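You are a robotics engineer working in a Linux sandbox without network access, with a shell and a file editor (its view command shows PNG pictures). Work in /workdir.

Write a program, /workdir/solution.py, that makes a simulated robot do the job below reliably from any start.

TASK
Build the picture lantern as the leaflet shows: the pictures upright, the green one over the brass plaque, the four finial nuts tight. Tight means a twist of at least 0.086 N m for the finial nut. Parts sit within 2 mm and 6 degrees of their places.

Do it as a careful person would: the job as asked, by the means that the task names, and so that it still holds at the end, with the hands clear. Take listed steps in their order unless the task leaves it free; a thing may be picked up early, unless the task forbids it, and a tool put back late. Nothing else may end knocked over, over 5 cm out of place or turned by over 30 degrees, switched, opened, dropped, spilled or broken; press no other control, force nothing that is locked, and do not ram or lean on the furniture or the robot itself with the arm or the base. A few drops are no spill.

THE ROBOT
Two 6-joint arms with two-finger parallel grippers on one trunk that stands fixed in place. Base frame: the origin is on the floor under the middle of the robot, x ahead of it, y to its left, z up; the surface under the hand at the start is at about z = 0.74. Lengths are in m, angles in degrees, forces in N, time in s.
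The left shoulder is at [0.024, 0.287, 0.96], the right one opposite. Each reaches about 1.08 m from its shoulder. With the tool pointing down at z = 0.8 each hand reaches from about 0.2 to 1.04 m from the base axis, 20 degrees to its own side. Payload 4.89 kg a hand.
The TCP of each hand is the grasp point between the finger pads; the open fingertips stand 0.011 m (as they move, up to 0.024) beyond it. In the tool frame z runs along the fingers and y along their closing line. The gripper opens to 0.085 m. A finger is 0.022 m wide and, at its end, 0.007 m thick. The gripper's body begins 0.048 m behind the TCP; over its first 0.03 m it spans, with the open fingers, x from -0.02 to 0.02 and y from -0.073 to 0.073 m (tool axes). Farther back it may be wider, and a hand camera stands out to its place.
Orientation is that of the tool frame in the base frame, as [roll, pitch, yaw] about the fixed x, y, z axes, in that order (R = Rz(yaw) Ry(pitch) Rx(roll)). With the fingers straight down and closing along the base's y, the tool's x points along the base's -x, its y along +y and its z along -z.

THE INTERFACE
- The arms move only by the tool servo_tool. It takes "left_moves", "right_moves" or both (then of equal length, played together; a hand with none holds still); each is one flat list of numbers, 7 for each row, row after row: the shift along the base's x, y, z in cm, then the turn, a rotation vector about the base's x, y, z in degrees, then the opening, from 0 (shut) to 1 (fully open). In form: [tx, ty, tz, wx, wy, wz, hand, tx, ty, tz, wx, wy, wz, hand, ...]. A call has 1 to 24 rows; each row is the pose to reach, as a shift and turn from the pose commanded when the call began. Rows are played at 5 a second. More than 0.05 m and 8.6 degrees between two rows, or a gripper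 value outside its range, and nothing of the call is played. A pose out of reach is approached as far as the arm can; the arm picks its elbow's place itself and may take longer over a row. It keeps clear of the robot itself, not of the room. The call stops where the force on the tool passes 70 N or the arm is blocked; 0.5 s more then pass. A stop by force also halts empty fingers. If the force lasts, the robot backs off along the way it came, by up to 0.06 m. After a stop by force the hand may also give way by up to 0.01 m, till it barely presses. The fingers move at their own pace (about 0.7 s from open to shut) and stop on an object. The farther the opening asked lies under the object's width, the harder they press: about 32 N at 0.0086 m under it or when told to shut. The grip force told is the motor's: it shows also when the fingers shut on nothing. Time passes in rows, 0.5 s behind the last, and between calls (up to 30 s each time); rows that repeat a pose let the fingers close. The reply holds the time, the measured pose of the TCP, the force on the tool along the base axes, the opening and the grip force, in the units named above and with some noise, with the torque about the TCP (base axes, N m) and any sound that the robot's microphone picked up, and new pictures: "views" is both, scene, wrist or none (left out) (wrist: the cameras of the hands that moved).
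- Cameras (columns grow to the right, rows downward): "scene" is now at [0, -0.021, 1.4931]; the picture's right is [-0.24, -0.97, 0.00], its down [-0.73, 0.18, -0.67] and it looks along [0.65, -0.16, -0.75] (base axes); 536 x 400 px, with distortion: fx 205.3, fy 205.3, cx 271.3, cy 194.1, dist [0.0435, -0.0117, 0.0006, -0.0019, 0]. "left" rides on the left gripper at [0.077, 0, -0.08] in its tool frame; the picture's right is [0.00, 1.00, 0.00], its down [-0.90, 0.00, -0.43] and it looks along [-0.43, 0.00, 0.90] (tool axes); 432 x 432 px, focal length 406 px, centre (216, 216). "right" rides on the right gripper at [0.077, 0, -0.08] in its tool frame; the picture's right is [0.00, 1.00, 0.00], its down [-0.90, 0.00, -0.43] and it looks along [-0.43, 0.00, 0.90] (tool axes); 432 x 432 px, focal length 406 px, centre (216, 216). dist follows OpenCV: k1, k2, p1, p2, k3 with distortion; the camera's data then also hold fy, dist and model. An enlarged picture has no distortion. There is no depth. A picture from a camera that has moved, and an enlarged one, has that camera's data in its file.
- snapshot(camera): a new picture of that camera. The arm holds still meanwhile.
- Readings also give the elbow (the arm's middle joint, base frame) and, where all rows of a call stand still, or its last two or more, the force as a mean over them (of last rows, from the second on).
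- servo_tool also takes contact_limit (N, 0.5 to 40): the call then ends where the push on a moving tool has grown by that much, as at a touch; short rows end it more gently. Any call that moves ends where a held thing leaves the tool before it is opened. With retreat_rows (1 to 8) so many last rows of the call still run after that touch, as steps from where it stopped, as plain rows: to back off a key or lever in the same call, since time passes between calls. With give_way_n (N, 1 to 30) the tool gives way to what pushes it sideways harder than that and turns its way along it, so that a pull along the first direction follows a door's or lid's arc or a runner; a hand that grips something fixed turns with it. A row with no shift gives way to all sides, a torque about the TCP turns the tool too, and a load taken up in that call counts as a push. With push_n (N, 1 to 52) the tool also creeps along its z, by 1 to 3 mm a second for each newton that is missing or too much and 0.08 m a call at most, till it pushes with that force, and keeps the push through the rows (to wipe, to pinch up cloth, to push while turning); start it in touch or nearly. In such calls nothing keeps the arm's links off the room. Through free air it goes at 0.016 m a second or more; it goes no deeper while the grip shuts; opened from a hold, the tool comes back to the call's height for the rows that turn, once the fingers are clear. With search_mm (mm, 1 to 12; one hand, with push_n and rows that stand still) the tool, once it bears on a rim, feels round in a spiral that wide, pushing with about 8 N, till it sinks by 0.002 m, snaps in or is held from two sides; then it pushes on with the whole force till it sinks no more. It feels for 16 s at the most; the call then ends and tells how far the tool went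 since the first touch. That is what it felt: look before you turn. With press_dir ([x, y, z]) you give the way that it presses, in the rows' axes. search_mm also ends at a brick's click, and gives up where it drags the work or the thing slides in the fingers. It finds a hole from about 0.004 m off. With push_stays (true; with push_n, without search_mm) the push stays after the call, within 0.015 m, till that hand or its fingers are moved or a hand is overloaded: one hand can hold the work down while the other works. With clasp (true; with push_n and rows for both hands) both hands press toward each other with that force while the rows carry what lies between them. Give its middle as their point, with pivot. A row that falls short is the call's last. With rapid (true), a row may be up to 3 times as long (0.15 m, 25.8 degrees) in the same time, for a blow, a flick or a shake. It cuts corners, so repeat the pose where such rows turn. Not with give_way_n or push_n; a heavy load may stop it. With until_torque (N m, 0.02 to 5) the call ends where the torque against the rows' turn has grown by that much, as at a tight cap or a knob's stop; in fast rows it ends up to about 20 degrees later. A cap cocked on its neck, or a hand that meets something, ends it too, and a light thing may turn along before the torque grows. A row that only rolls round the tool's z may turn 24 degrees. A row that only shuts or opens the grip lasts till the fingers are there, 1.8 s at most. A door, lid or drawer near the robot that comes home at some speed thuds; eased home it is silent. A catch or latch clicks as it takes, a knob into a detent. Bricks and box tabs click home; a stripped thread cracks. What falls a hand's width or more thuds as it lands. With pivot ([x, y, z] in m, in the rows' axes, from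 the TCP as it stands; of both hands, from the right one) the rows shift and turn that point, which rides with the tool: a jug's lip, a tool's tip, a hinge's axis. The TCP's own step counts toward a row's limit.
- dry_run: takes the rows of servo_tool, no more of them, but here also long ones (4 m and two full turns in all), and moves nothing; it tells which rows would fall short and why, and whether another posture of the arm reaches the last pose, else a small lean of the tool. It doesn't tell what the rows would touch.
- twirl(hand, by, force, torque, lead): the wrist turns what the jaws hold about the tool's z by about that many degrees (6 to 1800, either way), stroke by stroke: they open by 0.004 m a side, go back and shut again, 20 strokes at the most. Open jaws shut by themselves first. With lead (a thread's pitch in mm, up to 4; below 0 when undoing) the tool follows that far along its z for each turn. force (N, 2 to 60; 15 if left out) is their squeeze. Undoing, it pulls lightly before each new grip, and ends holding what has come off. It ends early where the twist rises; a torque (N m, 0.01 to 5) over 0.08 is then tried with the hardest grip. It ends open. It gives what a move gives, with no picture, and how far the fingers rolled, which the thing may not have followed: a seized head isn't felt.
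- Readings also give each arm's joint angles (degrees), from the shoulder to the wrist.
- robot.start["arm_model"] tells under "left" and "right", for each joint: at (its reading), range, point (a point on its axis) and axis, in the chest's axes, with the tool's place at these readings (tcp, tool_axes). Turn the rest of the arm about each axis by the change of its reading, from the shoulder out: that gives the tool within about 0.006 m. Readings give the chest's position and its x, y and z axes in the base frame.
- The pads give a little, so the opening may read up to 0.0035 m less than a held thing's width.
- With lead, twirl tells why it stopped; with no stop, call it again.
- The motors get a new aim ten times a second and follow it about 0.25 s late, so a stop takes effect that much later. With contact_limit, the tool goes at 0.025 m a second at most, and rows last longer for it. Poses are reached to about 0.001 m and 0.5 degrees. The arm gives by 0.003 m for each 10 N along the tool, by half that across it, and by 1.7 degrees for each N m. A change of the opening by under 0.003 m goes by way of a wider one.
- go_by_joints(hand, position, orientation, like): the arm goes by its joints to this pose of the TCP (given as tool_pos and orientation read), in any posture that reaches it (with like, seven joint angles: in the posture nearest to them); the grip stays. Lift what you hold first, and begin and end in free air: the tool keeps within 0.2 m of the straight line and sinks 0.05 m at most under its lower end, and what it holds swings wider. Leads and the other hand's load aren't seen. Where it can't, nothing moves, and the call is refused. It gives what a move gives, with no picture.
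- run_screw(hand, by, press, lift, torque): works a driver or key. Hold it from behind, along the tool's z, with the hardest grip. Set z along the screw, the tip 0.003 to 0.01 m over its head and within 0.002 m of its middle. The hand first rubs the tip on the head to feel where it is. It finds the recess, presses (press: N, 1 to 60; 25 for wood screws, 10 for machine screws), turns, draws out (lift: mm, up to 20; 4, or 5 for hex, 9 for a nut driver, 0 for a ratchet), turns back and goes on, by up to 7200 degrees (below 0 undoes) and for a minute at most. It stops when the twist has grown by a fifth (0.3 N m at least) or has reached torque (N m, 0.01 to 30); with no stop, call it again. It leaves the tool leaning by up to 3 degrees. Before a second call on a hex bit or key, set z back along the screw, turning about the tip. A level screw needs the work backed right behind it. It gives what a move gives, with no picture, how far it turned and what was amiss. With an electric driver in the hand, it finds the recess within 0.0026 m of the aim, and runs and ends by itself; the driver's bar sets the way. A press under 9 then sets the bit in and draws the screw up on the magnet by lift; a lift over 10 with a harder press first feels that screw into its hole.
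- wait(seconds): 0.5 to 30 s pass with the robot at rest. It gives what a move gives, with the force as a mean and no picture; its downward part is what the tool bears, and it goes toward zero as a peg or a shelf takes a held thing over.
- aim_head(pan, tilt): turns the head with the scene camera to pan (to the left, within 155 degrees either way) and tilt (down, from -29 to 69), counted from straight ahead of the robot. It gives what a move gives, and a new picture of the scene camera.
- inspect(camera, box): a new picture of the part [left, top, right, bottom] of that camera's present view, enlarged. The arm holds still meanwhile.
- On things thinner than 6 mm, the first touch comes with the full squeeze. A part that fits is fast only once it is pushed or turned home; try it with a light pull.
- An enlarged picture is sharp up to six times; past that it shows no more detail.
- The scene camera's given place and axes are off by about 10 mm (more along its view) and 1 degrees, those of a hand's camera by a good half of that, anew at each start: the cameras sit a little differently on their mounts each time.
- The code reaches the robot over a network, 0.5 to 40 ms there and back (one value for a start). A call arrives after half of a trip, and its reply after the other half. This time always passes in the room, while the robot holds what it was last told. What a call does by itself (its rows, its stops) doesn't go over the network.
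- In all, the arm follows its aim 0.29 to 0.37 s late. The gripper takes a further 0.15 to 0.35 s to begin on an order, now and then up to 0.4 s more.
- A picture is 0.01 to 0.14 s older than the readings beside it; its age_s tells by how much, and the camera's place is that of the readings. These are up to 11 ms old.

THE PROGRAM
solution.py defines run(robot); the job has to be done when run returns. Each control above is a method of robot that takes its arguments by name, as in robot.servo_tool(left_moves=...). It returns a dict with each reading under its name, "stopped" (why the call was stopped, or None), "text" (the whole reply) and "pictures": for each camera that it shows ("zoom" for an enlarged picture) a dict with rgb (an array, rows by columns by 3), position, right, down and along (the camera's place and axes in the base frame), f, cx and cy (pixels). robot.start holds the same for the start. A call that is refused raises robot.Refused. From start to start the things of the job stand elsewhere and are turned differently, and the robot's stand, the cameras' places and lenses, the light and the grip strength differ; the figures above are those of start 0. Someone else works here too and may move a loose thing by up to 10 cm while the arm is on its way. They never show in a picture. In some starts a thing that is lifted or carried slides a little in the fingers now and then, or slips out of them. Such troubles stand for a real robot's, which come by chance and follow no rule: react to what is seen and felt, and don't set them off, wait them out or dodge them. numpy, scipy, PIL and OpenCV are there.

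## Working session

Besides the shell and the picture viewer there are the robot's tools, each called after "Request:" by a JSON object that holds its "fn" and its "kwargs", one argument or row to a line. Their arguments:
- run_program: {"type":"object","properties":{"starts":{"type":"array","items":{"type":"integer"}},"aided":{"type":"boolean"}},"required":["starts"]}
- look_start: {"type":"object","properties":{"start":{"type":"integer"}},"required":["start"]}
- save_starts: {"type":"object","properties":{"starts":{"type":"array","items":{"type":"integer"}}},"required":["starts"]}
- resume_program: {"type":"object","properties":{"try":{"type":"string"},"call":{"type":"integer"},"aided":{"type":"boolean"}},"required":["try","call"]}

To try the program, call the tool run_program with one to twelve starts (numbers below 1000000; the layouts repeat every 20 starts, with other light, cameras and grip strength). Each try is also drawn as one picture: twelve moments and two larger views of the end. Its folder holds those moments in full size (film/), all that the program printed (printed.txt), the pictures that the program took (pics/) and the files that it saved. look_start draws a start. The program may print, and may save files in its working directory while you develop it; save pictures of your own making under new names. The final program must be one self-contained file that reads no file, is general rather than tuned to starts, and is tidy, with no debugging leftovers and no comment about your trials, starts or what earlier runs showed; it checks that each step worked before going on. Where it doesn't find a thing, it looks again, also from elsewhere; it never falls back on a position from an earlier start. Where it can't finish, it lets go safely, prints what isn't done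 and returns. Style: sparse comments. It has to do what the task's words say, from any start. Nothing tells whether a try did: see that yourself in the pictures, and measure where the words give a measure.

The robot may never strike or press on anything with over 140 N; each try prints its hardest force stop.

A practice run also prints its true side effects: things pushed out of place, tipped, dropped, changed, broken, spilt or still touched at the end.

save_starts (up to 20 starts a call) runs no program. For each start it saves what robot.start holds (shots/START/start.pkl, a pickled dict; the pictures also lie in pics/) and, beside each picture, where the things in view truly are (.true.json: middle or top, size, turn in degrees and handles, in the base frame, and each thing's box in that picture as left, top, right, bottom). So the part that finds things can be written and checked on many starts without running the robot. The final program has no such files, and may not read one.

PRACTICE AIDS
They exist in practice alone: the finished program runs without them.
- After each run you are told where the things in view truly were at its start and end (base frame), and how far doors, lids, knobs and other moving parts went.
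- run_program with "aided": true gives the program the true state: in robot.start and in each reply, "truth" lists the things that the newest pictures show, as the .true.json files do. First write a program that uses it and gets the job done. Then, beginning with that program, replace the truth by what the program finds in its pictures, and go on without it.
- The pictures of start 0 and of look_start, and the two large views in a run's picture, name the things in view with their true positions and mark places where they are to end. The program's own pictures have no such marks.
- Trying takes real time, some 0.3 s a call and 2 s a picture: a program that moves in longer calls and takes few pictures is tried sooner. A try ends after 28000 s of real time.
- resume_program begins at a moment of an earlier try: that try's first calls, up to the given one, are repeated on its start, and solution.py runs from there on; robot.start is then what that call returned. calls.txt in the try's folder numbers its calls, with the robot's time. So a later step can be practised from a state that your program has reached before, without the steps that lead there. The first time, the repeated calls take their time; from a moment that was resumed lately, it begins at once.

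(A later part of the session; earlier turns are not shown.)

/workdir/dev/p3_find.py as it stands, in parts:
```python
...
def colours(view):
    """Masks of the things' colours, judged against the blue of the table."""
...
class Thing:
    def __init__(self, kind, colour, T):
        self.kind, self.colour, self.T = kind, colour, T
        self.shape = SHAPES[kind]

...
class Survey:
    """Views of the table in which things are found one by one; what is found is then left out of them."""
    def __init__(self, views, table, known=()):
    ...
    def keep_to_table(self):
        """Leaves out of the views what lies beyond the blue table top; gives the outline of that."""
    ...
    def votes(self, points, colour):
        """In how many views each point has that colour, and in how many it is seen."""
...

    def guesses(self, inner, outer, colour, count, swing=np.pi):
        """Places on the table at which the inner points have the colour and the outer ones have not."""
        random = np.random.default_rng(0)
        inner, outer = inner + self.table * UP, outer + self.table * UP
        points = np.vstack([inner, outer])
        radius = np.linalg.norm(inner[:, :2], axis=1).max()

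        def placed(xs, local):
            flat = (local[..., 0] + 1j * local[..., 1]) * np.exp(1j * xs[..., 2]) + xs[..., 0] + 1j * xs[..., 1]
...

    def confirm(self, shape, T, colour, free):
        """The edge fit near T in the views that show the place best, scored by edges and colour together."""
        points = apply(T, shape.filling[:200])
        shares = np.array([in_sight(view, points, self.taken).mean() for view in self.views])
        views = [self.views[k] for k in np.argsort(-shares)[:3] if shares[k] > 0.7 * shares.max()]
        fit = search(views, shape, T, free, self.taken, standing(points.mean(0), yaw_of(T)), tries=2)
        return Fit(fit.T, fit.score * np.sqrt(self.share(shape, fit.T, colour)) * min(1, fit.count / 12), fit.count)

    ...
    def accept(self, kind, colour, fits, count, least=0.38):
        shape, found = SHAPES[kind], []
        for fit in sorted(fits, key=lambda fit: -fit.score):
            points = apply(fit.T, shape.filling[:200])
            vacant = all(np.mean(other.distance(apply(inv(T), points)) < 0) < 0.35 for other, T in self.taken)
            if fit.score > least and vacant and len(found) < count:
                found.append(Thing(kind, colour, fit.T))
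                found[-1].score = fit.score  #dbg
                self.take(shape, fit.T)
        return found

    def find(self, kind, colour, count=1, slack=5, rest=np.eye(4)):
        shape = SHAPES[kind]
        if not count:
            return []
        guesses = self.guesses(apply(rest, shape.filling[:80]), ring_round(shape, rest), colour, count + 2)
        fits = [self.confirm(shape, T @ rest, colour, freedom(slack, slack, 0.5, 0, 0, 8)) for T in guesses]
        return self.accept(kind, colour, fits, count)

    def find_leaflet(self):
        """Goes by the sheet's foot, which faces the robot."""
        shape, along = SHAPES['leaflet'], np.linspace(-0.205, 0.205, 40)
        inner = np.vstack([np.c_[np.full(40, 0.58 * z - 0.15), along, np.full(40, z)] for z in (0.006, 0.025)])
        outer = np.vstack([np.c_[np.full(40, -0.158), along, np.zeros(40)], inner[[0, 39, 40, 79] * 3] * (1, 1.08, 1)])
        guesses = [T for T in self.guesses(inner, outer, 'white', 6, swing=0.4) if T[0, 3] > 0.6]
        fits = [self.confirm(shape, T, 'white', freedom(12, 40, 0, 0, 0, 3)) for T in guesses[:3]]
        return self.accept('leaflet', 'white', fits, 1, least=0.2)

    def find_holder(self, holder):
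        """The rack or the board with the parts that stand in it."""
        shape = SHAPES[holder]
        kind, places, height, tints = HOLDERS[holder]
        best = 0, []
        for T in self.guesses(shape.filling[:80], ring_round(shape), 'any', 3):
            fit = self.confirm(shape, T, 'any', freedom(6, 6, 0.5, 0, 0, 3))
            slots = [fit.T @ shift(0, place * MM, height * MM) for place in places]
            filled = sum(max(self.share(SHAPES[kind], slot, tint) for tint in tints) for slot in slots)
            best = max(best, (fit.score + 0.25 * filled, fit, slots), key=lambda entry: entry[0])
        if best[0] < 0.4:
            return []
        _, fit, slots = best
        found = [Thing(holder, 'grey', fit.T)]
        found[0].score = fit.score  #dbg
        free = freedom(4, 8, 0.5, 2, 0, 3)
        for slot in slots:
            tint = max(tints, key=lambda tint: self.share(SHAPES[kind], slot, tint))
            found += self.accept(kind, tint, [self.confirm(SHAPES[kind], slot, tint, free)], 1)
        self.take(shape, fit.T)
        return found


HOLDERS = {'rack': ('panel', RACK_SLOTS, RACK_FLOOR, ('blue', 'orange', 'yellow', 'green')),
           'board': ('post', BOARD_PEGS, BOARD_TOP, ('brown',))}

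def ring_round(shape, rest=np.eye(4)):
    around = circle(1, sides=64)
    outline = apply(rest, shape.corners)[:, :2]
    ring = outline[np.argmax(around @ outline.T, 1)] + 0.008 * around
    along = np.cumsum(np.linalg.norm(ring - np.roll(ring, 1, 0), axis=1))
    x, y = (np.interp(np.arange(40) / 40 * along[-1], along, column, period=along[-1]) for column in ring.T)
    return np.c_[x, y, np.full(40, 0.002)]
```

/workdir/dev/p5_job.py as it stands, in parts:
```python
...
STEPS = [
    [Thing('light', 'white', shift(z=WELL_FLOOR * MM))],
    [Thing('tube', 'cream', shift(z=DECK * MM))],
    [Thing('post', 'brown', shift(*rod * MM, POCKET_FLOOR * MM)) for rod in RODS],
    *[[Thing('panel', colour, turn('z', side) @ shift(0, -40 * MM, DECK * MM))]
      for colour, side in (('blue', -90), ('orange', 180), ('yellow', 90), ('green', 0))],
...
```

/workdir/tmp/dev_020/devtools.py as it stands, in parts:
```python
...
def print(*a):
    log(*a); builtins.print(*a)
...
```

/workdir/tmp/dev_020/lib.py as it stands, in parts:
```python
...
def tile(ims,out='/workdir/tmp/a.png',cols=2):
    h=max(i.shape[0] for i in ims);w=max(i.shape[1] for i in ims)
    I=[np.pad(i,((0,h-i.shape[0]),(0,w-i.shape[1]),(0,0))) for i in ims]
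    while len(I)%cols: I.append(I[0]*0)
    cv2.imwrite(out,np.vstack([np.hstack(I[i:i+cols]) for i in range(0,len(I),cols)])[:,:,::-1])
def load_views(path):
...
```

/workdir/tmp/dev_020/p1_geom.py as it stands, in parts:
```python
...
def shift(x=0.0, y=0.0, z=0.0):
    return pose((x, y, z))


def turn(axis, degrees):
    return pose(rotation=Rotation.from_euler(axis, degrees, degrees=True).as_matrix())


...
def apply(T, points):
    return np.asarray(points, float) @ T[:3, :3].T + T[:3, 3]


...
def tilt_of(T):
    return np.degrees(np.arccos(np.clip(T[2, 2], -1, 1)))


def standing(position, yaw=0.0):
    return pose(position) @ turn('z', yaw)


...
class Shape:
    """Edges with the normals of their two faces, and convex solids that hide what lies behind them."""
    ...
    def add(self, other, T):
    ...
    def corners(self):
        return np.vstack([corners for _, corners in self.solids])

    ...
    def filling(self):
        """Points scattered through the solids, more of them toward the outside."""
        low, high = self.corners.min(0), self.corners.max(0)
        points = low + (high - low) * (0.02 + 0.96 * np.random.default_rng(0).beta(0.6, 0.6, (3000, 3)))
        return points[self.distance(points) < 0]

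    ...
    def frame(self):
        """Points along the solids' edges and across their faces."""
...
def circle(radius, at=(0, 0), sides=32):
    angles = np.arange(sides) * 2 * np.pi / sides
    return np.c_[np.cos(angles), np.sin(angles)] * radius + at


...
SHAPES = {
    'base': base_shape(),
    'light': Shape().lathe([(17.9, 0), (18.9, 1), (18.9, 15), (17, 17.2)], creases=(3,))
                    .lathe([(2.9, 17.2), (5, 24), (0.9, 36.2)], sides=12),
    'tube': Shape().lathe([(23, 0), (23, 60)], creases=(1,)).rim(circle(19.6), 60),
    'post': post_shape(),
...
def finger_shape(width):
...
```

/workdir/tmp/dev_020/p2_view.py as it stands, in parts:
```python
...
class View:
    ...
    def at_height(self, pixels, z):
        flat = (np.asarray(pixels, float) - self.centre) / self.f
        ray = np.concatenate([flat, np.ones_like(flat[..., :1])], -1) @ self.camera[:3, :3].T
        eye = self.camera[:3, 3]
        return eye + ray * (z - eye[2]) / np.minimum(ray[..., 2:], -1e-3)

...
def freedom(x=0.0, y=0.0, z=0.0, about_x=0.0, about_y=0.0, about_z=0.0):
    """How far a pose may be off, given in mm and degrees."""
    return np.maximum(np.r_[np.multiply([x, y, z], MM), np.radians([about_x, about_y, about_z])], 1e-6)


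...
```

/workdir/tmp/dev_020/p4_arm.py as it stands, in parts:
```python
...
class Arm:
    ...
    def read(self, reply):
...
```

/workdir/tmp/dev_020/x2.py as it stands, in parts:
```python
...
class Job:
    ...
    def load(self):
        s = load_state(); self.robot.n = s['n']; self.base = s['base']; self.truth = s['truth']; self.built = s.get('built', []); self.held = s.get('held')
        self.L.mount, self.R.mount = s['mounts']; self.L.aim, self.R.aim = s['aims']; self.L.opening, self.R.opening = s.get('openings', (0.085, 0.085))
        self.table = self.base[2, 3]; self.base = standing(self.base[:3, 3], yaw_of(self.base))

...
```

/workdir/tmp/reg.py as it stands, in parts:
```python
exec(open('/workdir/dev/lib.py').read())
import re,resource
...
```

```bash
cd /workdir; for r in runs/021_*; do echo $r; grep -E '^DROP|LANDED|!!' $r/log.txt | cut -c1-170 | paste -sd' ' | sed 's/ DROP/\nDROP/g; s/ !!/\n!!/g'; done
```

```text
runs/021_start123
DROP light A 0.73 from [ 0.537 -0.029  0.848]    LANDED [([0.531, 0.001, 0.758], -144.0, 0)]
DROP tube A 0.12 from [ 0.65  -0.368  0.782]    LANDED [([0.649, -0.368, 0.77], -138.0, 0)]
DROP post B 0.17 from [ 0.806 -0.203  0.877]    LANDED [([0.785, -0.251, 0.749], 113.0, 90)]
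DROP post C 0.69 from [ 0.647 -0.046  0.876]    LANDED [([0.584, -0.042, 0.749], -148.0, 90)]
DROP post C 0.4 from [ 0.725 -0.055  0.877]    LANDED [([0.703, -0.11, 0.749], -115.0, 90)]
DROP blue panel C 0.46 from [ 0.687 -0.055  0.877]    LANDED [([0.689, -0.014, 0.762], -2.0, 90)]
DROP orange panel B 0.15 from [0.649 0.093 0.876]    LANDED [([0.654, 0.113, 0.766], -11.0, 90)]
DROP yellow panel A 0.98 from [0.665 0.272 0.875]    LANDED [([0.663, 0.226, 0.766], -2.0, 90)]
DROP roof C 0.16 from [ 0.688 -0.013  0.877]    LANDED [([0.689, -0.014, 0.784], 178.0, 0)]
DROP nut A 0.69 from [0.703 0.421 0.844]    LANDED [([0.705, 0.308, 0.752], 73.0, 0)]
DROP nut C 0.94 from [ 0.649 -0.047  0.877]    LANDED [([0.617, 0.042, 0.749], 65.0, 90)]
runs/021_start125
DROP light A 0.15 from [0.696 0.068 0.785]    LANDED [([0.682, 0.052, 0.758], 160.0, 0)]
DROP tube A 0.52 from [ 0.561 -0.025  0.825]    LANDED [([0.561, -0.025, 0.77], -79.0, 0)]
DROP post B 0.67 from [ 0.8   -0.162  0.877]    LANDED [([0.8, -0.163, 0.784], -26.0, 0)]
DROP post A 0.85 from [ 0.815 -0.302  0.862]    LANDED [([0.859, -0.262, 0.753], 24.0, 96)]
DROP post A 0.66 from [ 0.777 -0.222  0.843]    LANDED [([0.833, -0.205, 0.753], 24.0, 96)]
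DROP blue panel A 0.31 from [0.83  0.192 0.807]    LANDED [([0.83, 0.191, 0.786], -11.0, 4)]
DROP orange panel A 0.84 from [0.814 0.095 0.86 ]    LANDED [([0.818, 0.116, 0.793], -11.0, 42)]
DROP yellow panel B 0.24 from [0.822 0.165 0.877]    LANDED [([0.824, 0.18, 0.783], -11.0, 23)]
DROP roof A 0.89 from [ 0.484 -0.182  0.863]    LANDED [([0.484, -0.182, 0.76], -12.0, 0)]
DROP nut A 0.97 from [ 0.828 -0.139  0.873]    LANDED [([0.842, -0.153, 0.752], 142.0, 0)]
DROP nut A 0.17 from [0.487 0.057 0.787]    LANDED [([0.487, 0.057, 0.752], 165.0, 0)]
runs/021_start126
DROP light A 0.43 from [0.62  0.075 0.816]    LANDED [([0.621, 0.076, 0.758], -147.0, 0)]
DROP tube A 0.7 from [ 0.592 -0.049  0.844]    LANDED [([0.592, -0.049, 0.77], 3.0, 0)]
DROP post A 0.99 from [ 0.849 -0.334  0.875]    LANDED [([0.791, -0.335, 0.754], -154.0, 96)]
DROP post B 0.48 from [ 0.819 -0.186  0.877]    LANDED [([0.819, -0.187, 0.784], -76.0, 0)]
DROP post A 0.39 from [ 0.835 -0.291  0.816]    LANDED [([0.885, -0.272, 0.754], -72.0, 96)]
DROP blue panel A 0.5 from [0.718 0.257 0.826]    LANDED [([0.721, 0.281, 0.793], -8.0, 42)]
DROP orange panel A 0.4 from [0.704 0.152 0.814]    LANDED [([0.705, 0.153, 0.786], -8.0, 2)]
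!! LOST yellow panel
!! LOST yellow panel
!! LOST yellow panel
DROP roof A 0.69 from [ 0.568 -0.177  0.843]    LANDED [([0.568, -0.177, 0.76], 178.0, 0)]
DROP nut A 0.83 from [0.636 0.204 0.859]    LANDED [([0.651, 0.179, 0.749], -151.0, 90)]
DROP nut A 0.21 from [0.468 0.084 0.793]    LANDED [([0.468, 0.078, 0.752], -172.0, 0)]
runs/021_start127
DROP blue panel A 0.97 from [0.663 0.403 0.874]    LANDED [([0.663, 0.405, 0.786], 0.0, 4)]
DROP orange panel B 0.57 from [0.655 0.188 0.877]    LANDED [([0.647, 0.178, 0.78], -39.0, 17)]
DROP yellow panel A 0.11 from [0.661 0.453 0.786]    LANDED [([0.661, 0.429, 0.793], 0.0, 42)]
DROP green panel A 0.61 from [0.663 0.35  0.837]    LANDED [([0.663, 0.372, 0.795], 0.0, 34)]
DROP roof C 0.79 from [0.614 0.098 0.877]    LANDED [([0.614, 0.098, 0.879], -81.0, 0)]
DROP nut C 0.86 from [0.661 0.068 0.877]    LANDED [([0.661, 0.068, 0.877], -81.0, 0)]
DROP nut B 0.15 from [0.611 0.367 0.877]    LANDED [([0.611, 0.368, 0.752], 163.0, 0)]
runs/021_start128
DROP light B 0.51 from [ 0.494 -0.023  0.877]    LANDED [([0.383, -0.11, 0.758], -146.0, 0)]
DROP tube A 0.57 from [ 0.569 -0.34   0.831]    LANDED [([0.57, -0.34, 0.77], 53.0, 0)]
DROP post A 0.62 from [ 0.695 -0.165  0.839]    LANDED [([0.7, -0.114, 0.754], 90.0, 96)]
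DROP post A 0.4 from [ 0.695 -0.214  0.818]    LANDED [([0.752, -0.225, 0.753], -1.0, 96)]
DROP post A 0.26 from [ 0.692 -0.258  0.804]    LANDED [([0.633, -0.255, 0.753], 180.0, 96)]
DROP blue panel A 0.5 from [0.581 0.282 0.825]    LANDED [([0.582, 0.296, 0.797], -4.0, 18)]
!! LOST orange panel
DROP orange panel B 0.28 from [0.567 0.125 0.876]    LANDED [([0.562, 0.116, 0.754], -5.0, 78)]
DROP yellow panel A 0.59 from [0.587 0.335 0.835]    LANDED [([0.584, 0.335, 0.786], -4.0, 4)]
DROP roof A 0.67 from [ 0.518 -0.179  0.842]    LANDED [([0.518, -0.179, 0.76], -145.0, 0)]
DROP nut A 0.37 from [0.706 0.264 0.809]    LANDED [([0.706, 0.263, 0.752], -139.0, 0)]
DROP nut B 0.21 from [0.504 0.214 0.877]    LANDED [([0.413, 0.148, 0.749], -53.0, 90)]
runs/021_start129
DROP light A 0.77 from [ 0.537 -0.276  0.853]    LANDED [([0.534, -0.281, 0.758], 63.0, 0)]
DROP tube C 0.74 from [0.552 0.02  0.877]    LANDED [([0.552, 0.02, 0.79], 61.0, 0)]
DROP post B 0.33 from [ 0.662 -0.124  0.877]    LANDED [([0.604, -0.116, 0.755], -91.0, 90)]
DROP post A 0.27 from [ 0.695 -0.161  0.803]    LANDED [([0.651, -0.202, 0.752], -9.0, 90)]
DROP post A 0.83 from [ 0.703 -0.069  0.86 ]    LANDED [([0.661, -0.11, 0.752], 0.0, 90), ([0.65, -0.21, 0.752], -11.0, 90)]
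DROP blue panel B 0.36 from [0.593 0.233 0.876]    LANDED [([0.326, 0.126, 0.742], -65.0, 90)]
DROP orange panel B 0.53 from [0.6   0.149 0.877]    LANDED [([0.595, 0.111, 0.752], -5.0, 75)]
!! LOST yellow panel
!! LOST yellow panel
DROP yellow panel A 0.81 from [0.631 0.401 0.857]    LANDED [([0.631, 0.405, 0.786], 4.0, 4)]
DROP roof A 0.16 from [ 0.587 -0.158  0.785]    LANDED [([0.583, -0.158, 0.769], 96.0, 9)]
DROP nut A 0.41 from [0.68  0.172 0.814]    LANDED [([0.469, 0.394, 0.752], -50.0, 0), ([0.644, 0.13, 0.752], -126.0, 0), ([0.681, 0.173, 0.752], 145.0, 0)]
DROP nut A 0.66 from [0.537 0.313 0.841]    LANDED [([0.537, 0.312, 0.752], -29.0, 0), ([0.644, 0.13, 0.752], -126.0, 0), ([0.681, 0.173, 0.752], 145.0, 0)]
runs/021_start130
DROP roof A 0.55 from [ 0.554 -0.187  0.827]    LANDED [([0.555, -0.187, 0.76], 26.0, 0)]
DROP nut C 0.23 from [ 0.745 -0.036  0.877]    LANDED [([0.745, -0.035, 0.867], 87.0, 0)]
DROP nut B 0.49 from [0.761 0.083 0.876]    LANDED [([0.759, 0.09, 0.752], -69.0, 0)]
DROP nut A 0.78 from [0.616 0.208 0.852]    LANDED [([0.616, 0.207, 0.752], 52.0, 0)]
DROP nut A 0.15 from [0.738 0.104 0.785]    LANDED [([0.738, 0.104, 0.752], -124.0, 0)]
runs/021_start131
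!! LOST tube
!! travel right stopped in row 3 (right hand): the held thing left the tool; the commanded pose is now the measured one [275.31 -74.26  67.03] mm [ 0.12 -0.21  3.19] deg 
DROP roof C 0.2 from [ 0.462 -0.237  0.807]    LANDED [([0.463, -0.236, 0.76], 38.0, 0)]
DROP nut A 0.43 from [0.647 0.377 0.817]    LANDED [([0.647, 0.374, 0.752], 67.0, 0)]
DROP nut B 0.32 from [ 0.554 -0.034  0.877]    LANDED [([0.478, -0.107, 0.749], 128.0, 90)]
DROP nut C 0.55 from [0.62  0.062 0.876]    LANDED [([0.62, 0.06, 0.867], -162.0, 0)]
DROP nut A 0.95 from [0.536 0.243 0.871]    LANDED [([0.535, 0.234, 0.752], 106.0, 0)]
```

```bash
cd /workdir && cat > tmp/cases.py <<'E'
exec(open('/workdir/dev/lib.py').read())
import os
os.makedirs('tmp/cases',exist_ok=True)
for r in sorted(glob.glob('runs/021_*')):
    f=open(r+'/views.pkl','rb'); C={}
    while True:
        try: d=pickle.load(f)
        except EOFError: break
        if d['tag'] in('tour','close'): C.setdefault(d['case'],[]).append(d)
    for k,ds in C.items():
        pickle.dump(ds,open('tmp/cases/%s_%02d.pkl'%(r[-3:],k),'wb'))
E
python3 tmp/cases.py; cat > tmp/c2.py <<'E'
exec(open('/workdir/dev/lib.py').read())
ims=[]
for f in sorted(glob.glob('tmp/cases/*.pkl')):
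    ds=pickle.load(open(f,'rb')); d=ds[0]
    if d['part'][0] in sys.argv[1:] and d['mine'] and d['mine'][0]['tilt']>5:
        c=[x for x in ds if x['tag']=='close']
        if c:
            im=cv2.resize(c[0]['rgb'],(288,288),interpolation=cv2.INTER_AREA); cv2.putText(im,'%s %s %d'%(f[-10:-4],d['part'][1],d['mine'][0]['tilt']),(4,16),0,0.55,(255,255,0),1); ims.append(im)
tile(ims,cols=5)
E
python3 tmp/c2.py panel
```

```text
(no output)
```

View /workdir/tmp/a.png

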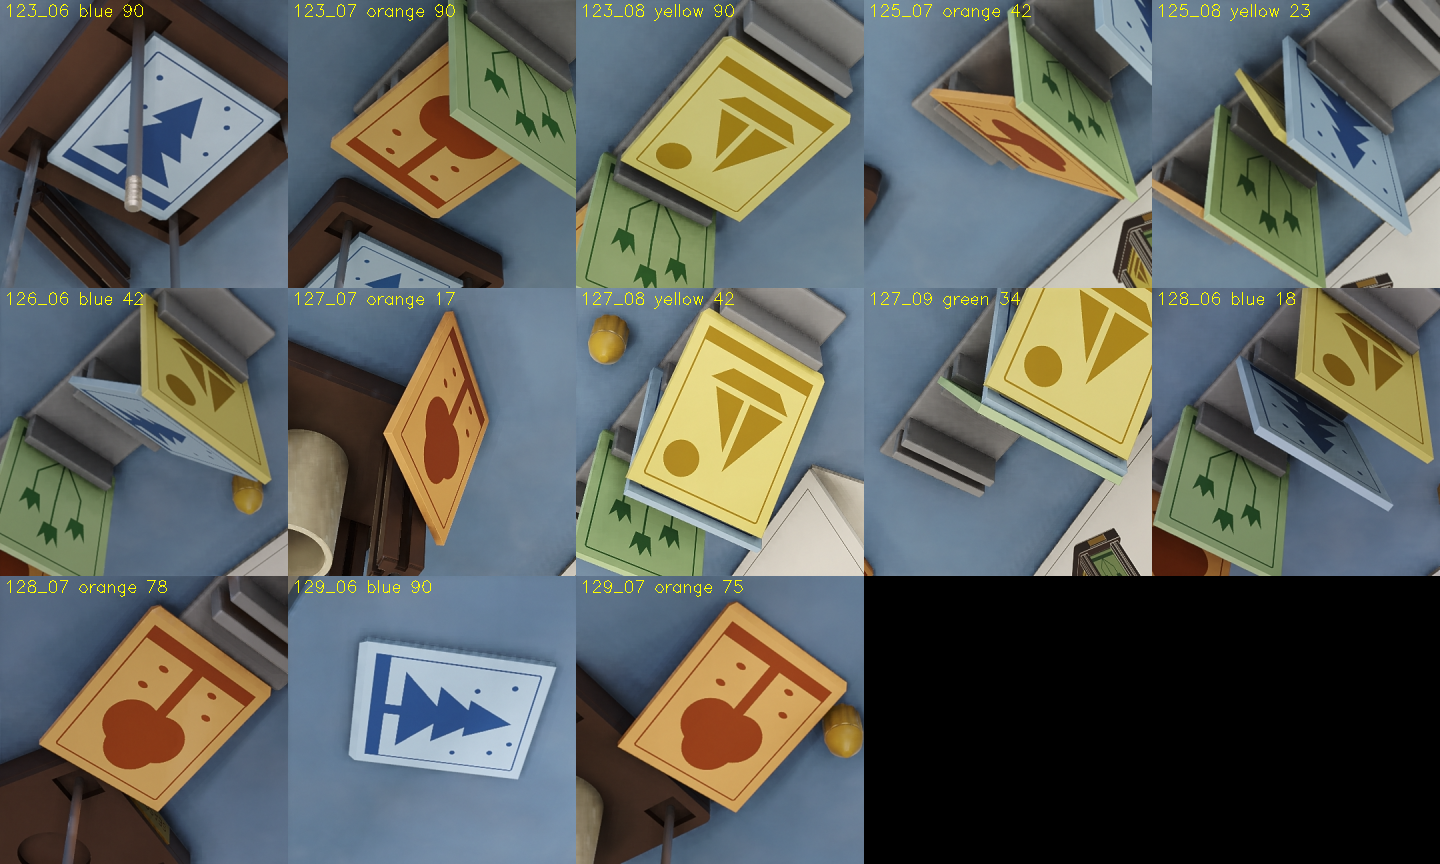

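```bash
cd /workdir && python3 tmp/c2.py post nut roof; python3 - <<'E'
import pickle
s=pickle.load(open('/workdir/shots/0/start.pkl','rb'))
print(s['arm_model']['left']['range'],s['arm_model']['right']['range'])
E
```

```text
[[-170.0, 170.0], [-95.0, 112.0], [0.0, 0.0], [2.0, 164.0], [-66.0, 273.0], [-170.0, 170.0], [-175.0, 175.0]] [[-170.0, 170.0], [-95.0, 112.0], [0.0, 0.0], [2.0, 164.0], [-66.0, 273.0], [-170.0, 170.0], [-175.0, 175.0]]
```

View /workdir/tmp/a.png

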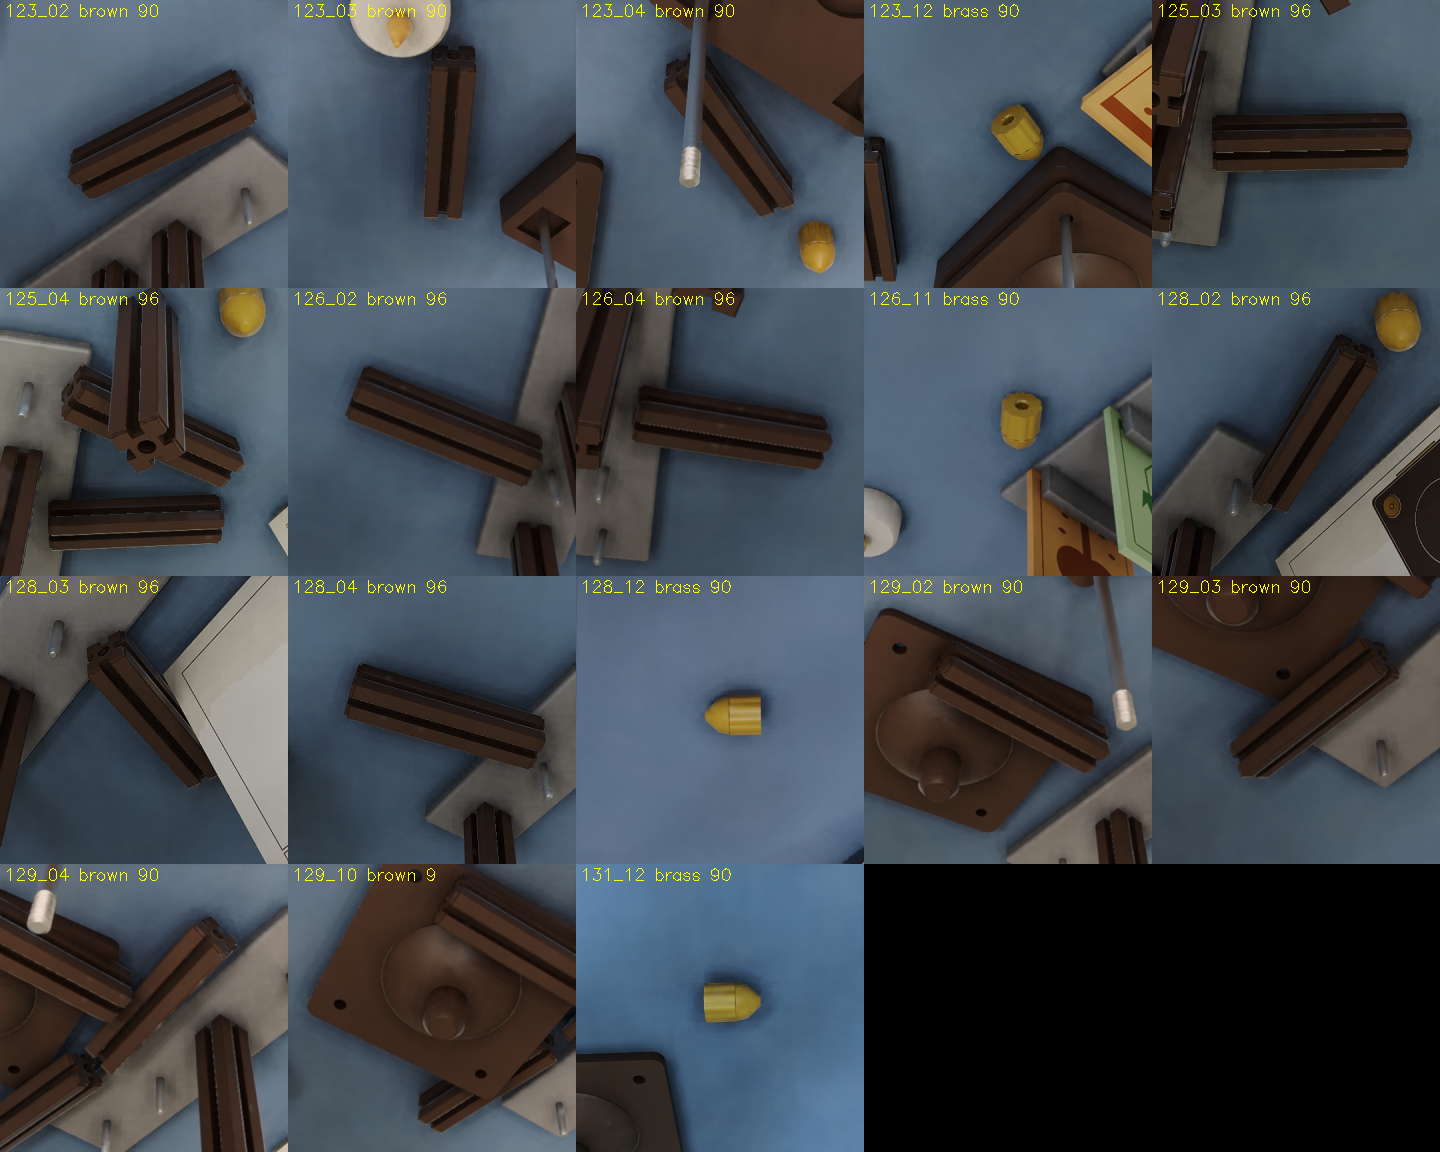

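```bash
cd /workdir && python3 - <<'E'
p='dev/p3_find.py'; s=open(p).read()
a=s.index("    def guesses(self"); b=s.index("    def confirm(self")
s=s[:a]+'''    def guesses(self, inner, outer, colour, count, swing=np.pi, tumble=0):
        """Poses at which the inner points have the colour and the outer ones have not; with tumble, at any height and tilt."""
        random = np.random.default_rng(0)
        points = np.vstack([inner, outer])
        radius = np.linalg.norm(inner[:, :2 + tumble], axis=1).max()
        spread = np.array([radius, radius, tumble * radius, 0.6 * swing, tumble * 1.5])
        apart = np.array([1, 1, tumble, tumble * radius / 2, radius / 2])

        def placed(xs, local):
            x, y, z, yaw, tilt = np.moveaxis(xs, -1, 0)
            side = (local[..., 1] + 1j * local[..., 2]) * np.exp(1j * tilt)
            flat = (local[..., 0] + 1j * side.real) * np.exp(1j * yaw)
            return np.stack([flat.real + x, flat.imag + y, side.imag + z + self.table], -1)

        def merit(xs):
            if len(xs) > 600:
                return np.r_[merit(xs[:600]), merit(xs[600:])]
            spots = placed(xs[:, None], points)
            hits, seen = self.votes(spots, colour)
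            hits *= spots[..., 2] > self.table
            inside, outside = (np.s_[:, :len(inner)], np.s_[:, len(inner):])
            return ((2 * hits - seen)[inside].sum(1) / (seen[inside].sum(1) + 60)
                    - hits[outside].sum(1) / (seen[outside].sum(1) + 30) + 1) / 2

        seeds = []
        for view, masks, mask in zip(self.views, self.colours, self.open):
            _, labels = cv2.connectedComponents(cv2.morphologyEx(mask * masks[colour], cv2.MORPH_OPEN, np.ones((2, 2))))
            pixels = np.argwhere(labels)
            weights = np.bincount(labels.ravel())[labels[labels > 0]] ** -0.5
            if len(pixels):
                pixels = random.choice(pixels[:, ::-1], min(500, 2 * len(pixels)) * (1 + 2 * tumble), p=weights / weights.sum())
                xs = random.uniform((0, 0, 0, -swing, 0), (0, 0, 0.14 * tumble, swing, np.pi * tumble), (len(pixels), 5))
                xs[:, 2] *= random.uniform(size=len(xs))
                spots = placed(xs, random.choice(inner, len(pixels)))
                xs[:, :2] = (view.at_height(pixels, spots[:, 2:]) - spots)[:, :2]
                seeds.append(xs)
        if not seeds:
            return []
        xs = np.vstack(seeds)
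        for scatter in np.repeat([0.3, 0.2, 0.1, 0.05, 0.03], 1 + tumble).tolist() + [0]:
            merits, best = merit(xs), []
            while merits.max() > 0.3 and len(best) < (3 * count + 10 if scatter else count):
                best.append(xs[np.argmax(merits)])
                merits[np.linalg.norm((xs - best[-1]) * apart, axis=1) < max(0.3 * radius, 0.014 * (scatter <= 0.1 and not tumble))] = 0
            if not best:
                return []
            xs = np.vstack([best, np.repeat(best, 30, 0) + random.normal(size=(30 * len(best), 5)) * scatter * spread])
        return [standing((x, y, self.table + z), np.degrees(yaw)) @ turn('x', np.degrees(tilt)) for x, y, z, yaw, tilt in best]

'''+s[b:]
a=s.index("    def find(self, kind"); b=s.index("    def find_leaflet(self")
s=s[:a]+'''    def find(self, kind, colour, count):
        shape = SHAPES[kind]
        guesses = self.guesses(shape.filling[:80], ring_round(shape), colour, count + 2) if count else []
        fits = [self.confirm(shape, T, colour, freedom(5, 5, 0.5, 0, 0, 8)) for T in guesses]
        return self.accept(kind, colour, fits, count)

    def find_fallen(self, kind, colour, count, least=0.3):
        shape = SHAPES[kind]
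        middle = shift(z=-shape.corners[:, 2].max() / 2)
        guesses = self.guesses(apply(middle, shape.filling[:80]), np.zeros((0, 3)), colour, 6 + 4 * count, tumble=1) if count > 0 else []
        fits = [self.confirm(shape, T @ middle, colour, freedom(5, 5, 5, 10, 8, 10)) for T in guesses]
        return self.accept(kind, colour, fits, count, least)

'''+s[b:]
s=s.replace('''def ring_round(shape, rest=np.eye(4)):
    around = circle(1, sides=64)
    outline = apply(rest, shape.corners)[:, :2]
''','''def ring_round(shape):
    around = circle(1, sides=64)
    outline = shape.corners[:, :2]
''')
s=s.replace('''    def __init__(self, kind, colour, T):
        self.kind, self.colour, self.T = kind, colour, T
''','''    def __init__(self, kind, colour, T, score=1.0):
        self.kind, self.colour, self.T, self.score = kind, colour, T, score
''')
s=s.replace('''                found.append(Thing(kind, colour, fit.T))
                found[-1].score = fit.score  #dbg
''','''                found.append(Thing(kind, colour, fit.T, fit.score))
''')
s=s.replace('''        found = [Thing(holder, 'grey', fit.T)]
        found[0].score = fit.score  #dbg
''','''        found = [Thing(holder, 'grey', fit.T, fit.score)]
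''')
open(p,'w').write(s)
E
cat > tmp/f1.py <<'E'
exec(open('/workdir/dev/lib.py').read())
N={'lantern base':'base','battery tea light':'light','diffuser tube':'tube','corner post':'post','lantern roof':'roof','finial nut':'nut','peg board':'board','panel rack':'rack','summer panel':'yellow panel','winter panel':'blue panel','spring panel':'green panel','autumn panel':'orange panel'}
GOALS=[g for st in STEPS for g in st]
def centre(t): return apply(t.T,(0,0,t.shape.corners[:,2].max()/2))
def case(f):
    V=load_views(f); d=V[0].d
    for v in V: v.fingers=finger_shape(85)
    lantern=Shape().add(SHAPES['base'],np.eye(4))
    for k in d['built']: lantern.add(GOALS[k].shape,GOALS[k].T)
    return V,d,lantern
if __name__=='__main__':
  for f in sorted(glob.glob('tmp/cases/*.pkl')):
    V,d,lantern=case(f); kind,colour=d['part']
    if kind not in sys.argv[1:] or not d['mine'] or d['mine'][0]['tilt']<5: continue
    m=d['mine'][0]; out=[]
    n=1+sum(N[nm]==kind for nm,c in d['down'])
    for tag in ('tour','close'):
        t0=time.time()
        S=Survey([v for v in V if v.tag==tag],d['table'],[(SHAPES[k],T) for k,c,T in d['known'] if k not in HOLDERS]+[(lantern,d['base'])])
        if tag=='tour': S.keep_to_table()
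        S.taken+=[(SHAPES[k],T) for k,c,T in d['known'] if k in HOLDERS]
        F=S.find_fallen(kind,colour,n,0.15)
        F.sort(key=lambda t:np.linalg.norm(centre(t)-m['centre']))
        out.append('%s %s %.0fs'%(tag,['%.2f e%.1f t%.0f'%(t.score,1000*np.linalg.norm(centre(t)-m['centre']),tilt_of(t.T)) for t in F[:1]],time.time()-t0))
    print(f[-10:-4],colour,kind,'tilt',m['tilt'],*out,flush=True)
E
(python3 tmp/f1.py panel > tmp/o1.txt 2>&1 &) ; python3 tmp/f1.py post nut; sleep 5; cat tmp/o1.txt
```

```text
123_02 brown post tilt 90 tour ['0.75 e0.5 t90'] 3s close ['0.70 e0.5 t90'] 5s
123_03 brown post tilt 90 tour ['0.61 e0.8 t90'] 4s close ['0.65 e0.5 t90'] 7s
123_04 brown post tilt 90 tour ['0.59 e17.0 t115'] 5s close ['0.61 e0.4 t90'] 8s
123_12 brass nut tilt 90 tour ['0.50 e213.2 t167'] 3s close ['0.83 e0.3 t90'] 3s
125_03 brown post tilt 96 tour ['0.68 e1.2 t84'] 2s close ['0.71 e0.8 t96'] 6s
125_04 brown post tilt 96 tour ['0.82 e3.2 t85'] 3s close ['0.70 e62.5 t96'] 5s
126_02 brown post tilt 96 tour ['0.66 e2.8 t101'] 3s close ['0.64 e0.6 t84'] 5s
126_04 brown post tilt 96 tour ['0.64 e101.3 t172'] 4s close ['0.64 e0.9 t96'] 7s
126_11 brass nut tilt 90 tour ['0.64 e4.9 t5'] 2s close ['0.80 e0.7 t90'] 1s
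128_02 brown post tilt 96 tour ['0.77 e1.5 t96'] 2s close ['0.71 e0.6 t84'] 3s
128_03 brown post tilt 96 tour ['0.78 e1.3 t95'] 3s close ['0.78 e1.0 t84'] 4s
128_04 brown post tilt 96 tour ['0.62 e0.6 t96'] 3s close ['0.68 e0.6 t84'] 3s
128_12 brass nut tilt 90 tour ['0.58 e129.8 t151'] 2s close ['0.35 e6.3 t77'] 2s
129_02 brown post tilt 90 tour ['0.54 e97.2 t173'] 2s close ['0.55 e0.4 t90'] 3s
129_03 brown post tilt 90 tour ['0.66 e3.1 t90'] 2s close ['0.45 e6.2 t90'] 4s
129_04 brown post tilt 90 tour ['0.36 e34.4 t159'] 2s close ['0.42 e41.4 t90'] 4s
131_12 brass nut tilt 90 tour ['0.52 e6.2 t24'] 2s close ['0.79 e0.5 t90'] 2s
123_06 blue panel tilt 90 tour [] 1s close [] 2s
123_07 orange panel tilt 90 tour ['0.51 e22.9 t152'] 3s close ['0.19 e35.7 t154'] 3s
123_08 yellow panel tilt 90 tour ['0.64 e8.0 t69'] 3s close ['0.88 e0.9 t89'] 3s
125_07 orange panel tilt 42 tour ['0.79 e3.0 t142'] 2s close ['0.56 e0.8 t43'] 3s
125_08 yellow panel tilt 23 tour ['0.78 e2.3 t24'] 2s close ['0.56 e0.4 t23'] 4s
126_06 blue panel tilt 42 tour ['0.71 e0.9 t139'] 3s close ['0.60 e0.3 t138'] 2s
127_07 orange panel tilt 17 tour ['0.74 e0.5 t16'] 3s close ['0.65 e1.2 t16'] 3s
127_08 yellow panel tilt 42 tour ['0.85 e0.9 t42'] 3s close ['0.83 e0.8 t42'] 4s
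127_09 green panel tilt 34 tour ['0.84 e0.6 t33'] 3s close ['0.75 e0.2 t33'] 4s
128_06 blue panel tilt 18 tour ['0.78 e1.0 t18'] 3s close ['0.79 e0.3 t18'] 3s
128_07 orange panel tilt 78 tour ['0.55 e20.8 t20'] 2s close [] 3s
129_06 blue panel tilt 90 tour ['0.34 e42.8 t163'] 2s close ['0.71 e0.6 t89'] 4s
129_07 orange panel tilt 75 tour ['0.52 e43.7 t13'] 3s close ['0.70 e0.9 t74'] 3s
```

```bash
cd /workdir && python3 - <<'E'
p='dev/p3_find.py'; s=open(p).read()
a=s.index("    def find_fallen(self"); b=s.index("    def find_leaflet(self")
s=s[:a]+'''    def find_fallen(self, kind, colour, count, least=0.3):
        shape = SHAPES[kind]
        middle = shift(z=-shape.corners[:, 2].max() / 2)
        inner, outer = apply(middle, shape.filling[:80]), apply(middle, shape.frame[::len(shape.frame) // 50 + 1])
        guesses = self.guesses(inner, outer * (1 + 0.005 / outer.max(0)), colour, 6 + 4 * count, tumble=1) if count > 0 else []
        fits = [self.confirm(shape, T @ middle, colour, freedom(5, 5, 5, 10, 8, 10)) for T in guesses]
        return self.accept(kind, colour, fits, count, least)

'''+s[b:]
open(p,'w').write(s)
E
sed -i 's/n=1+sum(N\[nm\]==kind for nm,c in d\[.down.\])/n=2+sum(N[nm]==kind for nm,c in d["down"])/' tmp/f1.py
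(python3 tmp/f1.py panel > tmp/o1.txt 2>&1 &) ; python3 tmp/f1.py post nut; sleep 5; cat tmp/o1.txt
cat > tmp/f2.py <<'E'
import sys
A=sys.argv[1:]; __name__='x'
exec(open('/workdir/tmp/f1.py').read())
ims=[]
for a in A:
    name,tag,ks=a.split(':')
    V,d,lantern=case('tmp/cases/%s.pkl'%name); kind,colour=d['part']
    W=[v for v in V if v.tag==tag]
    S=Survey(W,d['table'],[(SHAPES[k],T) for k,c,T in d['known'] if k not in HOLDERS]+[(lantern,d['base'])])
    if tag=='tour': S.keep_to_table()
    for k in map(int,ks):
        v=W[k]; im=v.rgb.copy(); ims.append(im)
        m=S.colours[k][colour]; o=S.open[k]>0
        im=(v.rgb*np.where(o,1,0.4)[...,None]).astype(np.uint8); im[m&o]=(255,0,255); im[m&~o]=(120,0,120); ims.append(im)
tile(ims,cols=4)
E
python3 tmp/f2.py 128_07:close:01 123_07:close:01 128_07:tour:01
```

```text
123_02 brown post tilt 90 tour ['0.75 e0.5 t90'] 3s close ['0.71 e0.6 t90'] 3s
123_03 brown post tilt 90 tour ['0.33 e362.6 t142'] 5s close ['0.64 e0.5 t90'] 2s
123_04 brown post tilt 90 tour ['0.69 e3.9 t98'] 8s close ['0.21 e111.2 t41'] 6s
123_12 brass nut tilt 90 tour ['0.62 e5.8 t175'] 4s close ['0.84 e0.3 t90'] 4s
125_03 brown post tilt 96 tour ['0.58 e30.9 t156'] 3s close ['0.19 e109.0 t6'] 4s
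125_04 brown post tilt 96 tour ['0.81 e4.9 t84'] 4s close ['0.36 e102.7 t38'] 4s
126_02 brown post tilt 96 tour ['0.66 e1.1 t96'] 3s close ['0.64 e0.6 t84'] 3s
126_04 brown post tilt 96 tour ['0.62 e108.2 t148'] 5s close ['0.45 e108.9 t53'] 4s
126_11 brass nut tilt 90 tour ['0.65 e7.7 t176'] 2s close ['0.80 e0.7 t90'] 4s
128_02 brown post tilt 96 tour ['0.77 e1.5 t96'] 3s close ['0.71 e0.6 t84'] 3s
128_03 brown post tilt 96 tour ['0.36 e37.4 t88'] 6s close ['0.24 e109.5 t103'] 6s
128_04 brown post tilt 96 tour ['0.62 e0.6 t96'] 7s close ['0.26 e107.4 t103'] 3s
128_12 brass nut tilt 90 tour ['0.64 e4.0 t173'] 2s close ['0.86 e0.3 t90'] 2s
129_02 brown post tilt 90 tour ['0.67 e0.8 t89'] 3s close ['0.27 e20.4 t68'] 3s
129_03 brown post tilt 90 tour ['0.48 e8.8 t103'] 4s close ['0.21 e2.0 t85'] 3s
129_04 brown post tilt 90 tour ['0.52 e9.6 t89'] 4s close ['0.49 e104.7 t118'] 3s
131_12 brass nut tilt 90 tour ['0.56 e2.2 t146'] 2s close ['0.80 e0.5 t90'] 2s
123_06 blue panel tilt 90 tour [] 2s close [] 2s
123_07 orange panel tilt 90 tour ['0.60 e16.9 t174'] 3s close ['0.21 e13.9 t146'] 4s
123_08 yellow panel tilt 90 tour ['0.90 e1.2 t89'] 4s close ['0.87 e0.9 t89'] 5s
125_07 orange panel tilt 42 tour ['0.81 e2.1 t139'] 3s close ['0.53 e0.8 t42'] 2s
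125_08 yellow panel tilt 23 tour ['0.77 e1.7 t23'] 2s close ['0.57 e0.4 t23'] 2s
126_06 blue panel tilt 42 tour ['0.68 e2.7 t137'] 4s close ['0.48 e1.6 t138'] 3s
127_07 orange panel tilt 17 tour ['0.72 e0.6 t17'] 4s close ['0.65 e1.2 t16'] 5s
127_08 yellow panel tilt 42 tour ['0.85 e0.9 t42'] 4s close ['0.83 e0.9 t42'] 5s
127_09 green panel tilt 34 tour ['0.84 e1.4 t148'] 4s close ['0.75 e0.2 t33'] 5s
128_06 blue panel tilt 18 tour ['0.61 e6.4 t19'] 3s close ['0.79 e0.3 t18'] 5s
128_07 orange panel tilt 78 tour ['0.85 e0.5 t78'] 4s close ['0.21 e166.0 t43'] 4s
129_06 blue panel tilt 90 tour ['0.84 e0.5 t92'] 3s close ['0.71 e0.6 t89'] 5s
129_07 orange panel tilt 75 tour ['0.84 e0.7 t75'] 4s close ['0.67 e0.9 t106'] 5s
```

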